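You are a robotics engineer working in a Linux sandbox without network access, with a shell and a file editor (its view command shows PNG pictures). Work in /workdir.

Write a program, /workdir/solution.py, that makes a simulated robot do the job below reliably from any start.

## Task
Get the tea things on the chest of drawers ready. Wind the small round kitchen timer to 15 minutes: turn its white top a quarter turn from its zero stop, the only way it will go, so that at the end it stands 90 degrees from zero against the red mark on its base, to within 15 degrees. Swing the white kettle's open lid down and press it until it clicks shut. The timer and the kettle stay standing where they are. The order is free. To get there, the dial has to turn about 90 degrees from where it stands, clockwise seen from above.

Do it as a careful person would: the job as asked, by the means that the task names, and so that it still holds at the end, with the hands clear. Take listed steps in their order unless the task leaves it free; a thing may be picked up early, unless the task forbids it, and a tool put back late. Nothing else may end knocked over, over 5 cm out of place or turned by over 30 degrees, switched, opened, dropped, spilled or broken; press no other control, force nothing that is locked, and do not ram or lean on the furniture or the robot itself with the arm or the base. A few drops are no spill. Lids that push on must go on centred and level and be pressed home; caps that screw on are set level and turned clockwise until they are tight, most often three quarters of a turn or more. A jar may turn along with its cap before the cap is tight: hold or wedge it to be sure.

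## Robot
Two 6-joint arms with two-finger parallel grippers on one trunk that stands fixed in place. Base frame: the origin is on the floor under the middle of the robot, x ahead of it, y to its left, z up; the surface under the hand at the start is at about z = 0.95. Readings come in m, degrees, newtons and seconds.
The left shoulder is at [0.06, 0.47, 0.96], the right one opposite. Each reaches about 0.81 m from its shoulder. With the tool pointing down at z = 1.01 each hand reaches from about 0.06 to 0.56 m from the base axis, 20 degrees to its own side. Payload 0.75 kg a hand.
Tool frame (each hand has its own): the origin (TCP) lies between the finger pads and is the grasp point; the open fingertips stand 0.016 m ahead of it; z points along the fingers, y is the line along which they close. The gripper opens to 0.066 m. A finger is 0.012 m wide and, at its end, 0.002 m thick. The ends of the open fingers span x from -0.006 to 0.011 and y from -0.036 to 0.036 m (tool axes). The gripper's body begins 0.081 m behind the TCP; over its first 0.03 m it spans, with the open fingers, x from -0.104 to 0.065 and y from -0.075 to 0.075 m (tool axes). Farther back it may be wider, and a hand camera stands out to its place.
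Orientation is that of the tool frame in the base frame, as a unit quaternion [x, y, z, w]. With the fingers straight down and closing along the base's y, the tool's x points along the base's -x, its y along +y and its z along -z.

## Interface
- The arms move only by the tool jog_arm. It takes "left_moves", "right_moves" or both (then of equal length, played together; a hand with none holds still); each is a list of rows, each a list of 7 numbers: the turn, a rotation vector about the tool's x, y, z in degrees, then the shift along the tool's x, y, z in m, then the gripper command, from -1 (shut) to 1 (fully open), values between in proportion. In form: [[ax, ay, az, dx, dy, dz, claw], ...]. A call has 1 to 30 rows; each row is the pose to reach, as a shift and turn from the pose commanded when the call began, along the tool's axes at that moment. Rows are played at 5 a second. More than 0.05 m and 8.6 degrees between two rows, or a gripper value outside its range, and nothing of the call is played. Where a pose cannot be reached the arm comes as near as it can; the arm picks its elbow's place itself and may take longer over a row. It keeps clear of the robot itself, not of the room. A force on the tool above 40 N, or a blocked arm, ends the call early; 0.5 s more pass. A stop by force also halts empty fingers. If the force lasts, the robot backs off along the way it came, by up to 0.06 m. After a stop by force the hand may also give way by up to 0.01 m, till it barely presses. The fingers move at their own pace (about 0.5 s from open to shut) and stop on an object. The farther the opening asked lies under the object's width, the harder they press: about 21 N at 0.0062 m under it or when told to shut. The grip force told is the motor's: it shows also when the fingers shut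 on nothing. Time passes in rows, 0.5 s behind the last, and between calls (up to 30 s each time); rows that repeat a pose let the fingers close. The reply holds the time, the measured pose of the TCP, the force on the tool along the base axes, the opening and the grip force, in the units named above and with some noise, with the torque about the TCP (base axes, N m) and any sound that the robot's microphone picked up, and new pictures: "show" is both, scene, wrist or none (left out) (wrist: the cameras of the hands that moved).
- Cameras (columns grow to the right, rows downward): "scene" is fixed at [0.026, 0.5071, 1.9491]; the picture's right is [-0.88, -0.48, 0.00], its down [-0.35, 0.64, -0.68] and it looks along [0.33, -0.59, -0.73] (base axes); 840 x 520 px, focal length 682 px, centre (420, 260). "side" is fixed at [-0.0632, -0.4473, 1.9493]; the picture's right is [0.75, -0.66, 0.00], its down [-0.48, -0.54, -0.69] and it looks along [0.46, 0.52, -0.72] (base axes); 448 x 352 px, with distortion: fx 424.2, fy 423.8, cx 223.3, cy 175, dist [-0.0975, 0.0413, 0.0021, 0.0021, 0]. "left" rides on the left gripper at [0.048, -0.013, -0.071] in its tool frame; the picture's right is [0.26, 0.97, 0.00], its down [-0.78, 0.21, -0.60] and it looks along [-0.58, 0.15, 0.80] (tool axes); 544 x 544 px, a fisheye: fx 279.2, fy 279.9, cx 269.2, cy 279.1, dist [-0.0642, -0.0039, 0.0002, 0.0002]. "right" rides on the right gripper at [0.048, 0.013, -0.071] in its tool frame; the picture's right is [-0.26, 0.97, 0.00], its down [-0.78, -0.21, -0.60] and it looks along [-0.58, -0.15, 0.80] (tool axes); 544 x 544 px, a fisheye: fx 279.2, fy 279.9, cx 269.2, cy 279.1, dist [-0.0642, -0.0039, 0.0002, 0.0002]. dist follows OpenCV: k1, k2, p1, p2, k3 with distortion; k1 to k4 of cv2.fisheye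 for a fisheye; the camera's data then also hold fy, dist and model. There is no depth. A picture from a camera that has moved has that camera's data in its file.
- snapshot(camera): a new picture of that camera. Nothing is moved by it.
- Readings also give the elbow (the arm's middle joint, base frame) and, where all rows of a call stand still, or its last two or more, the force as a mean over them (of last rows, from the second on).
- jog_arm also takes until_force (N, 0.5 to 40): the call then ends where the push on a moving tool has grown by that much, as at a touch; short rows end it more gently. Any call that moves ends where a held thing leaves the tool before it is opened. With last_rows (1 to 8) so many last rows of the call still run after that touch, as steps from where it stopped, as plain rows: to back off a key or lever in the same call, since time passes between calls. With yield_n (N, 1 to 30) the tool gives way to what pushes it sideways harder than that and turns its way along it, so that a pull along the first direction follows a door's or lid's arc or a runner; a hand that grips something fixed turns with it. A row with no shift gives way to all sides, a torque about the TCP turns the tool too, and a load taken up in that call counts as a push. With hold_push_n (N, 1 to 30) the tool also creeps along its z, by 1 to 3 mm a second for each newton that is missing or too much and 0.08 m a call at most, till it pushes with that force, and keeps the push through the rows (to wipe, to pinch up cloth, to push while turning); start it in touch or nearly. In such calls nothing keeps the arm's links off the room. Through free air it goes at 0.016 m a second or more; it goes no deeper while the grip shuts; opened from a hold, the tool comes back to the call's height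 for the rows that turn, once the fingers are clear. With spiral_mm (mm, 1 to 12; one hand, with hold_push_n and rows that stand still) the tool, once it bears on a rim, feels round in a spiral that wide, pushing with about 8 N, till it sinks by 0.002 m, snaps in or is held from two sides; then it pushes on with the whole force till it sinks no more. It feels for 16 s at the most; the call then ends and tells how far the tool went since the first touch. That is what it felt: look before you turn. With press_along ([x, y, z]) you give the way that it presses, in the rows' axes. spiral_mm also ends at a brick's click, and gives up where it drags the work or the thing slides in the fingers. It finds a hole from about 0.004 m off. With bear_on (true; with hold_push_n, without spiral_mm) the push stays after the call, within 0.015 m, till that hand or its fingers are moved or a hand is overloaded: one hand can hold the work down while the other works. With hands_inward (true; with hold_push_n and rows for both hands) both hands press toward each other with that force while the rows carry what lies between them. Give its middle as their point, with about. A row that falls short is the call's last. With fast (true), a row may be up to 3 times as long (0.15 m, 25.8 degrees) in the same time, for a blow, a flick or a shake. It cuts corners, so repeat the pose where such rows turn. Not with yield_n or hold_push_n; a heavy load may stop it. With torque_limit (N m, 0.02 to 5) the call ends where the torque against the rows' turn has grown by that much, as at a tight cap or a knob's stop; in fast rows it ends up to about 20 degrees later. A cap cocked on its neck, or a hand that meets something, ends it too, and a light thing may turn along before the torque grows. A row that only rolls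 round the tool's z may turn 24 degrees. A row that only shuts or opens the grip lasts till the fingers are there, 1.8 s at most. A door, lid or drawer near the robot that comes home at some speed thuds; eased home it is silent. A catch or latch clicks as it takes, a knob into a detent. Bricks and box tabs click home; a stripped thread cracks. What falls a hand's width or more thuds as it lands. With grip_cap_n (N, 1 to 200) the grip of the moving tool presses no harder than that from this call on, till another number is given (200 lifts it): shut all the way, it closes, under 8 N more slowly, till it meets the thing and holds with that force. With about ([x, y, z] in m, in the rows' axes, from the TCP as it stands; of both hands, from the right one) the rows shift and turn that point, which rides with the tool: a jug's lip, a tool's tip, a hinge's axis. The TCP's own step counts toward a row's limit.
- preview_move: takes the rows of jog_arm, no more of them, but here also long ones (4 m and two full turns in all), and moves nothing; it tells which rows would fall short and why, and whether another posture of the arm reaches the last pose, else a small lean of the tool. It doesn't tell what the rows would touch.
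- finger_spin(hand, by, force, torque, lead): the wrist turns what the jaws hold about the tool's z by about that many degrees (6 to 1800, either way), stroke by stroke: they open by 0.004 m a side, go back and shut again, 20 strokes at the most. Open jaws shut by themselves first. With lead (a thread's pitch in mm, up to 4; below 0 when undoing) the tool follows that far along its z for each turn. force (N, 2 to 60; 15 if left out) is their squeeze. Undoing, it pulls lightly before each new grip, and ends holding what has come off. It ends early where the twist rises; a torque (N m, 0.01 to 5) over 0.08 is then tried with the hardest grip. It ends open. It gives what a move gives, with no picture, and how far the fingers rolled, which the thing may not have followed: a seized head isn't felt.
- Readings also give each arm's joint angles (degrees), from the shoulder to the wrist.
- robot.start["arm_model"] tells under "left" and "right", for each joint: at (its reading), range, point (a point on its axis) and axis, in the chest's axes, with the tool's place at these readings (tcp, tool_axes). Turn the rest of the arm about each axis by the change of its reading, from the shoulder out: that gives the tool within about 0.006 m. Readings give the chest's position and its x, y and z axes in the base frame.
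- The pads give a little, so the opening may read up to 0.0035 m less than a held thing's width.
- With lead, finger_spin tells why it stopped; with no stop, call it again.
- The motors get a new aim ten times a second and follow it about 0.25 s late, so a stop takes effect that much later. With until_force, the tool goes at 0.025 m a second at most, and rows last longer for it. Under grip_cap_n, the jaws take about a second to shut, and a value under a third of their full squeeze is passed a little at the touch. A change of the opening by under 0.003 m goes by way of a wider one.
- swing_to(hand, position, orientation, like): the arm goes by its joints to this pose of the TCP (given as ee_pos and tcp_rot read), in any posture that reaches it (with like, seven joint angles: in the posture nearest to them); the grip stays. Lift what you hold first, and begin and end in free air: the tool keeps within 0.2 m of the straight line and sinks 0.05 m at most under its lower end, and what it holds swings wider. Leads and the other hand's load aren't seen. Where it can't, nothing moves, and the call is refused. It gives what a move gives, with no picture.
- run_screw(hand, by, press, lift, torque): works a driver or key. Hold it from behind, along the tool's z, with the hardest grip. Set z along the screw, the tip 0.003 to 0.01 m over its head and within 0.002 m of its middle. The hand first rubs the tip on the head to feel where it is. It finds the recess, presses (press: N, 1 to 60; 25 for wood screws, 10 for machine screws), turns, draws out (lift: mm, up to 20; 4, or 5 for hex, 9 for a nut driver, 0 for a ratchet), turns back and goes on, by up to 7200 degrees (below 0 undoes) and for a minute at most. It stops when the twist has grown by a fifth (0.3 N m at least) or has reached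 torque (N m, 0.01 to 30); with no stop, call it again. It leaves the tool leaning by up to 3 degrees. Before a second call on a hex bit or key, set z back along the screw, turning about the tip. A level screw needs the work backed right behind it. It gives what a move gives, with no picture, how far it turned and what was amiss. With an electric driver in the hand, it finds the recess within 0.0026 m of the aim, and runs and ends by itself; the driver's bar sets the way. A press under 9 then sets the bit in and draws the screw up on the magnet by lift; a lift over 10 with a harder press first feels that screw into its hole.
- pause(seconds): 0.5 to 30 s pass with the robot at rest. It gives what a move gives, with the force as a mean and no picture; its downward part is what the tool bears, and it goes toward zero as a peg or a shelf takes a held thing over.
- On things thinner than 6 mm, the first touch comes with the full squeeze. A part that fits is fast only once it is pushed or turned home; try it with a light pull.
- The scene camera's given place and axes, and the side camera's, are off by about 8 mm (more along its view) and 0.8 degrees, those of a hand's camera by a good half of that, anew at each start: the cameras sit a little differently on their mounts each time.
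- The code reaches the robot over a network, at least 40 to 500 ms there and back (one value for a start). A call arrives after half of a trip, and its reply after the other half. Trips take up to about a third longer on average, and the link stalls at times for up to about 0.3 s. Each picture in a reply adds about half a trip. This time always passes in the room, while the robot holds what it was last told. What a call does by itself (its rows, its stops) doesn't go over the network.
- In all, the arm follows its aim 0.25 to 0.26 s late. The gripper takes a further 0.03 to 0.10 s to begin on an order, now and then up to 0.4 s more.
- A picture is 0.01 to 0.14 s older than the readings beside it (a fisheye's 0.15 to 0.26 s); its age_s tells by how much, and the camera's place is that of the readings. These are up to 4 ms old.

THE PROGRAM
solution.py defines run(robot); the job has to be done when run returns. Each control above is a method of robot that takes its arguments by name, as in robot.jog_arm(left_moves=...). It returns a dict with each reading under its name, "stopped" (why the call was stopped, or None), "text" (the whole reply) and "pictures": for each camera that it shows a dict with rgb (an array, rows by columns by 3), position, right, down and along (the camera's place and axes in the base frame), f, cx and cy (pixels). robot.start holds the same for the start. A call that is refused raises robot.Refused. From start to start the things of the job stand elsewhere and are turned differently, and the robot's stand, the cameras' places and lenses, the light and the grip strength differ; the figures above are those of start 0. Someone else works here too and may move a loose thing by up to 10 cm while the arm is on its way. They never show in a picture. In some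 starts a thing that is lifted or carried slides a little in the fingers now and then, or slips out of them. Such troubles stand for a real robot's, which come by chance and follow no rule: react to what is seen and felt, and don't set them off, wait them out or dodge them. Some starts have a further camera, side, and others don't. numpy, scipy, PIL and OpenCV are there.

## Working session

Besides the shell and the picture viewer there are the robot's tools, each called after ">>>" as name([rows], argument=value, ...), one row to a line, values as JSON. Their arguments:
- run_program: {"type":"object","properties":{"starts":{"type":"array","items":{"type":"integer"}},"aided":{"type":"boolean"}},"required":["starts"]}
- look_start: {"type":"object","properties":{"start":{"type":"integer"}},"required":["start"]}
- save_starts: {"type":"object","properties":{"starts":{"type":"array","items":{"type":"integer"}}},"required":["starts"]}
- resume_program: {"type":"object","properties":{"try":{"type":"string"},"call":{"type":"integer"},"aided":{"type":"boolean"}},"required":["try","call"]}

Start 0 reads:
clock: 0.0
left_ee_pos: [0.3005, 0.4709, 1.1583]
left_tcp_rot: [0.0, 1.0, 0.0, -0.004]
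left_wrist_force: [0.2, 0.6, -0.9]
left_wrist_torque: [-0.02, 0.05, 0.04]
left_grip_width: 0.0662
left_finger_force: 0.1
left_joint angles: [-0.1, -19.2, 0.0, 90.7, 0.0, 108.9, -0.2]
left_elbow: [0.017, 0.4675, 1.2643]
right_ee_pos: [0.3001, -0.4704, 1.1582]
right_tcp_rot: [0.003, 1.0, -0.001, -0.004]
right_wrist_force: [-0.9, 0.3, -0.7]
right_wrist_torque: [0.02, -0.03, -0.01]
right_grip_width: 0.066
right_finger_force: 0.1
right_joint angles: [-0.1, -19.3, 0.0, 90.8, -0.1, 108.9, 0.2]
right_elbow: [0.0194, -0.472, 1.2634]
chest position: [0.0, -0.0001, 0.9599]
chest axes: [[1.0, 0.0, 0.0], [0.0, 1.0, 0.0], [0.0, 0.0, 1.0]]
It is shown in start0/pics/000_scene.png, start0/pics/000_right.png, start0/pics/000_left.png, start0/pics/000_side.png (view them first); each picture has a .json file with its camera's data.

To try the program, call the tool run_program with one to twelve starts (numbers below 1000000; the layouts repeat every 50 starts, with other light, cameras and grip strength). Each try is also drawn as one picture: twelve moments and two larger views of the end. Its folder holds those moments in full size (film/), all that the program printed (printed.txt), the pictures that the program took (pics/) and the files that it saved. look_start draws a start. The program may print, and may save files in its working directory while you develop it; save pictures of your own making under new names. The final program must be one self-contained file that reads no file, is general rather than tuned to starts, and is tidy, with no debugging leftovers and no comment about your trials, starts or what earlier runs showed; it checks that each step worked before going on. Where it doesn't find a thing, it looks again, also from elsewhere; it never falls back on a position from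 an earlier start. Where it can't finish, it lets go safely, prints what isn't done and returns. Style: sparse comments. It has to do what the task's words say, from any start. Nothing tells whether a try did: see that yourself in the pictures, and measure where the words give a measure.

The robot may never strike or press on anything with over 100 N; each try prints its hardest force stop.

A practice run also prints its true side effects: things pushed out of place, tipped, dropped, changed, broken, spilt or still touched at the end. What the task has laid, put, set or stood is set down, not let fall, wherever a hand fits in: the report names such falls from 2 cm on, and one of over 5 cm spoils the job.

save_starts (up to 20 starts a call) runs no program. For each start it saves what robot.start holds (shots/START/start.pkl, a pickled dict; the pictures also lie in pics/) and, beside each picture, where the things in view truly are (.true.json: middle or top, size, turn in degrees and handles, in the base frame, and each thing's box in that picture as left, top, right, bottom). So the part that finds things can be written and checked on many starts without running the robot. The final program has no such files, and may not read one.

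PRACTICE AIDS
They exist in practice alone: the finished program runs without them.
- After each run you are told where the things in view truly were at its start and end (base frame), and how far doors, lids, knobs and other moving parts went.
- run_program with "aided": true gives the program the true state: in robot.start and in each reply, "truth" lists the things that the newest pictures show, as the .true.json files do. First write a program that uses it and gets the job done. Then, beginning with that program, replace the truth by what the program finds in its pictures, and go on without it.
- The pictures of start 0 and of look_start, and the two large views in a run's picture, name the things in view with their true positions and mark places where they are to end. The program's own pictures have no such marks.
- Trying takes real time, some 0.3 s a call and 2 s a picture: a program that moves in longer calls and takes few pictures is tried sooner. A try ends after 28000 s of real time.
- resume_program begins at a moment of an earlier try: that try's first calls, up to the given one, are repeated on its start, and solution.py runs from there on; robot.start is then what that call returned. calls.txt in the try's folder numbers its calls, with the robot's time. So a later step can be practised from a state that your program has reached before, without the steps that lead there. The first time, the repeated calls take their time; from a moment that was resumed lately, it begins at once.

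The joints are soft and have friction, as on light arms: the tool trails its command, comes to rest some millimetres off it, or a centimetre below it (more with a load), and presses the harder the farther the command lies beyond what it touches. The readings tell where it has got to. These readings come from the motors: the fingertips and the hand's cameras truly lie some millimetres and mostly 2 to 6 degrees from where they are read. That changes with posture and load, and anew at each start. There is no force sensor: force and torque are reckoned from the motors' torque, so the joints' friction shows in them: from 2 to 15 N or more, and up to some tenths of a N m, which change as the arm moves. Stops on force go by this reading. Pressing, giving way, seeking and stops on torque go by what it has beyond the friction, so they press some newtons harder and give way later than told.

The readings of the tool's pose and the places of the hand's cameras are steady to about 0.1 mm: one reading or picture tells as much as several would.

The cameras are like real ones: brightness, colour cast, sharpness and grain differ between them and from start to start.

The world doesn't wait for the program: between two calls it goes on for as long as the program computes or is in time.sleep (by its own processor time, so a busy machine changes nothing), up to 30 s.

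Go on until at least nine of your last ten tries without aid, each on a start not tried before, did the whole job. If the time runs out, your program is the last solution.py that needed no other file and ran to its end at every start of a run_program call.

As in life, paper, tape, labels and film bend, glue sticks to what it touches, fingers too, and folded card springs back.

```bash
cd /workdir; ls -laR . | head -50; cat start0/pics/*.json; nproc; python3 -c "import cv2, scipy, numpy; print(cv2.__version__, scipy.__version__, numpy.__version__)"; pip list 2>/dev/null
```

```text
.:
total 16
drwxr-xr-x  4 agent agent 4096 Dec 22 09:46 .
drwxr-xr-x 22 root  root  4096 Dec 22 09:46 ..
drwxr-xr-x  2 agent agent 4096 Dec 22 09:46 pics
drwxr-xr-x  3 agent agent 4096 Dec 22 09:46 start0

./pics:
total 8
drwxr-xr-x 2 agent agent 4096 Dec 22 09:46 .
drwxr-xr-x 4 agent agent 4096 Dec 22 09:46 ..

./start0:
total 12
drwxr-xr-x 3 agent agent 4096 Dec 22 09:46 .
drwxr-xr-x 4 agent agent 4096 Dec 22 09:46 ..
drwxr-xr-x 2 agent agent 4096 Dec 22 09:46 pics

./start0/pics:
total 1344
drwxr-xr-x 2 agent agent   4096 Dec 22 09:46 .
drwxr-xr-x 3 agent agent   4096 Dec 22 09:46 ..
-rw-r--r-- 1 agent agent    274 Jan  1  1970 000_left.json
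-rw-r--r-- 1 agent agent 311320 Jan  1  1970 000_left.png
-rw-r--r-- 1 agent agent    278 Jan  1  1970 000_right.json
-rw-r--r-- 1 agent agent 326149 Jan  1  1970 000_right.png
-rw-r--r-- 1 agent agent    197 Jan  1  1970 000_scene.json
-rw-r--r-- 1 agent agent 501710 Jan  1  1970 000_scene.png
-rw-r--r-- 1 agent agent    277 Jan  1  1970 000_side.json
-rw-r--r-- 1 agent agent 203149 Jan  1  1970 000_side.png
{"position": [0.2527, 0.4574, 1.2297], "right": [-0.256, 0.9667, 0.0027], "down": [0.7797, 0.2048, 0.5917], "along": [0.5715, 0.1536, -0.8062], "f": 279.2, "cx": 269.2, "cy": 279.1, "fy": 279.9, "dist": [-0.0642, -0.0039, 0.0002, 0.0002], "model": "fisheye", "age_s": 0.243}{"position": [0.2526, -0.4566, 1.2295], "right": [0.2614, 0.9652, -0.0025], "down": [0.7792, -0.2095, 0.5908], "along": [0.5697, -0.1564, -0.8069], "f": 279.2, "cx": 269.2, "cy": 279.1, "fy": 279.9, "dist": [-0.0642, -0.0039, 0.0002, 0.0002], "model": "fisheye", "age_s": 0.188}{"position": [0.026, 0.5071, 1.9491], "right": [-0.8756, -0.4831, 0.0], "down": [-0.3546, 0.6427, -0.6791], "along": [0.3281, -0.5946, -0.734], "f": 682.5, "cx": 420.0, "cy": 260.0, "age_s": 0.048}{"position": [-0.0632, -0.4473, 1.9493], "right": [0.7501, -0.6613, 0.0], "down": [-0.4759, -0.5398, -0.6944], "along": [0.4592, 0.5209, -0.7196], "f": 424.2, "cx": 223.3, "cy": 175.0, "fy": 423.8, "dist": [-0.0975, 0.0413, 0.0021, 0.0021, 0], "model": "radial", "age_s": 0.03}2
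4.12.0 1.16.1 2.3.5
```

View /workdir/start0/pics/000_scene.png

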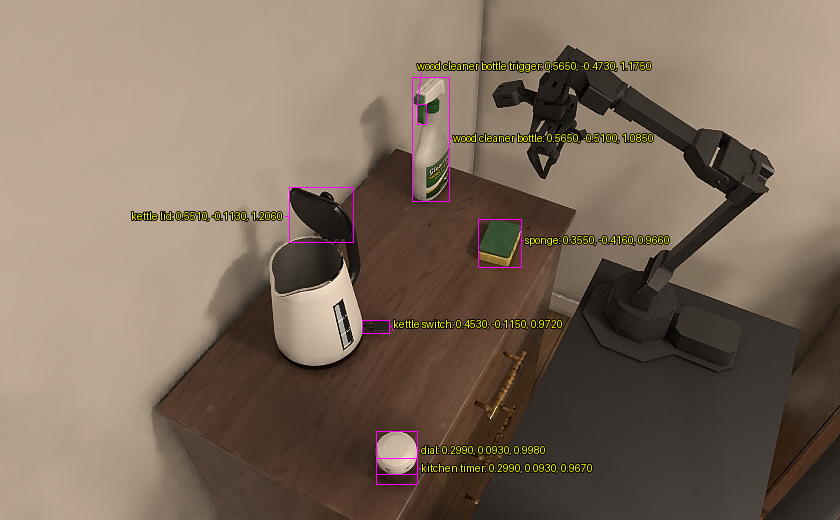

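View /workdir/start0/pics/000_right.png

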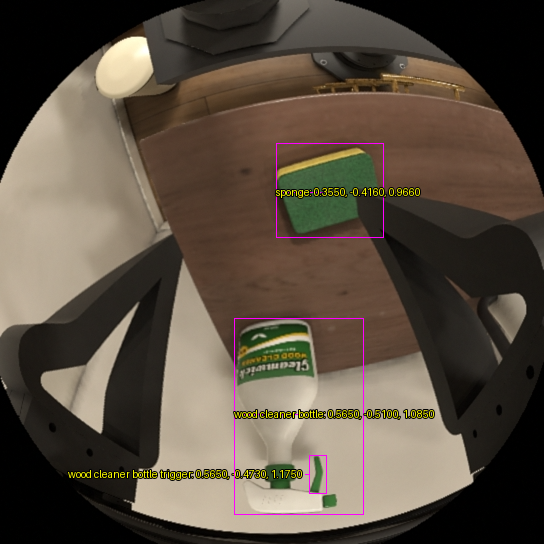

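View /workdir/start0/pics/000_left.png

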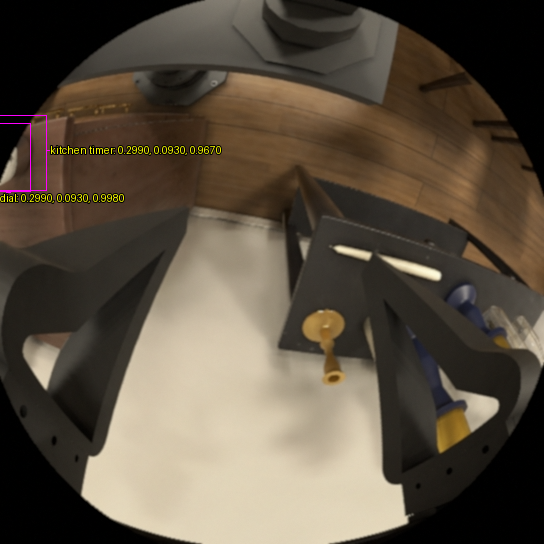

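View /workdir/start0/pics/000_side.png

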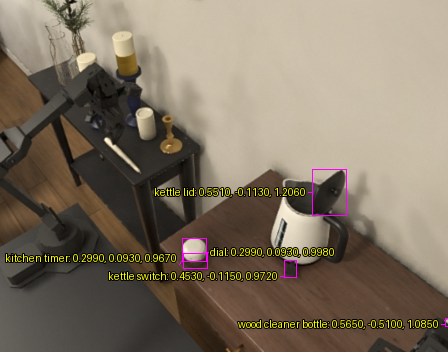

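>>> save_starts(starts=[0,1,2,3,4,5,6,7,8,9,10,11,12,13,14,15,16,17,18,19])

```text
shots/0: start.pkl, pics/000_scene.true.json, pics/000_right.true.json, pics/000_left.true.json, pics/000_side.true.json
shots/1: start.pkl, pics/000_scene.true.json, pics/000_right.true.json, pics/000_left.true.json, pics/000_side.true.json
shots/2: start.pkl, pics/000_scene.true.json, pics/000_right.true.json, pics/000_left.true.json, pics/000_side.true.json
shots/3: start.pkl, pics/000_scene.true.json, pics/000_right.true.json, pics/000_left.true.json, pics/000_side.true.json
shots/4: start.pkl, pics/000_scene.true.json, pics/000_right.true.json, pics/000_left.true.json, pics/000_side.true.json
shots/5: start.pkl, pics/000_scene.true.json, pics/000_right.true.json, pics/000_left.true.json, pics/000_side.true.json
shots/6: start.pkl, pics/000_scene.true.json, pics/000_right.true.json, pics/000_left.true.json, pics/000_side.true.json
shots/7: start.pkl, pics/000_scene.true.json, pics/000_right.true.json, pics/000_left.true.json, pics/000_side.true.json
shots/8: start.pkl, pics/000_scene.true.json, pics/000_right.true.json, pics/000_left.true.json, pics/000_side.true.json
shots/9: start.pkl, pics/000_scene.true.json, pics/000_right.true.json, pics/000_left.true.json, pics/000_side.true.json
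shots/10: start.pkl, pics/000_scene.true.json, pics/000_right.true.json, pics/000_left.true.json, pics/000_side.true.json
shots/11: start.pkl, pics/000_scene.true.json, pics/000_right.true.json, pics/000_left.true.json, pics/000_side.true.json
shots/12: start.pkl, pics/000_scene.true.json, pics/000_right.true.json, pics/000_left.true.json, pics/000_side.true.json
shots/13: start.pkl, pics/000_scene.true.json, pics/000_right.true.json, pics/000_left.true.json, pics/000_side.true.json
shots/14: start.pkl, pics/000_scene.true.json, pics/000_right.true.json, pics/000_left.true.json, pics/000_side.true.json
shots/15: start.pkl, pics/000_scene.true.json, pics/000_right.true.json, pics/000_left.true.json, pics/000_side.true.json
shots/16: start.pkl, pics/000_scene.true.json, pics/000_right.true.json, pics/000_left.true.json, pics/000_side.true.json
shots/17: start.pkl, pics/000_scene.true.json, pics/000_right.true.json, pics/000_left.true.json, pics/000_side.true.json
shots/18: start.pkl, pics/000_scene.true.json, pics/000_right.true.json, pics/000_left.true.json, pics/000_side.true.json
shots/19: start.pkl, pics/000_scene.true.json, pics/000_right.true.json, pics/000_left.true.json, pics/000_side.true.json
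```

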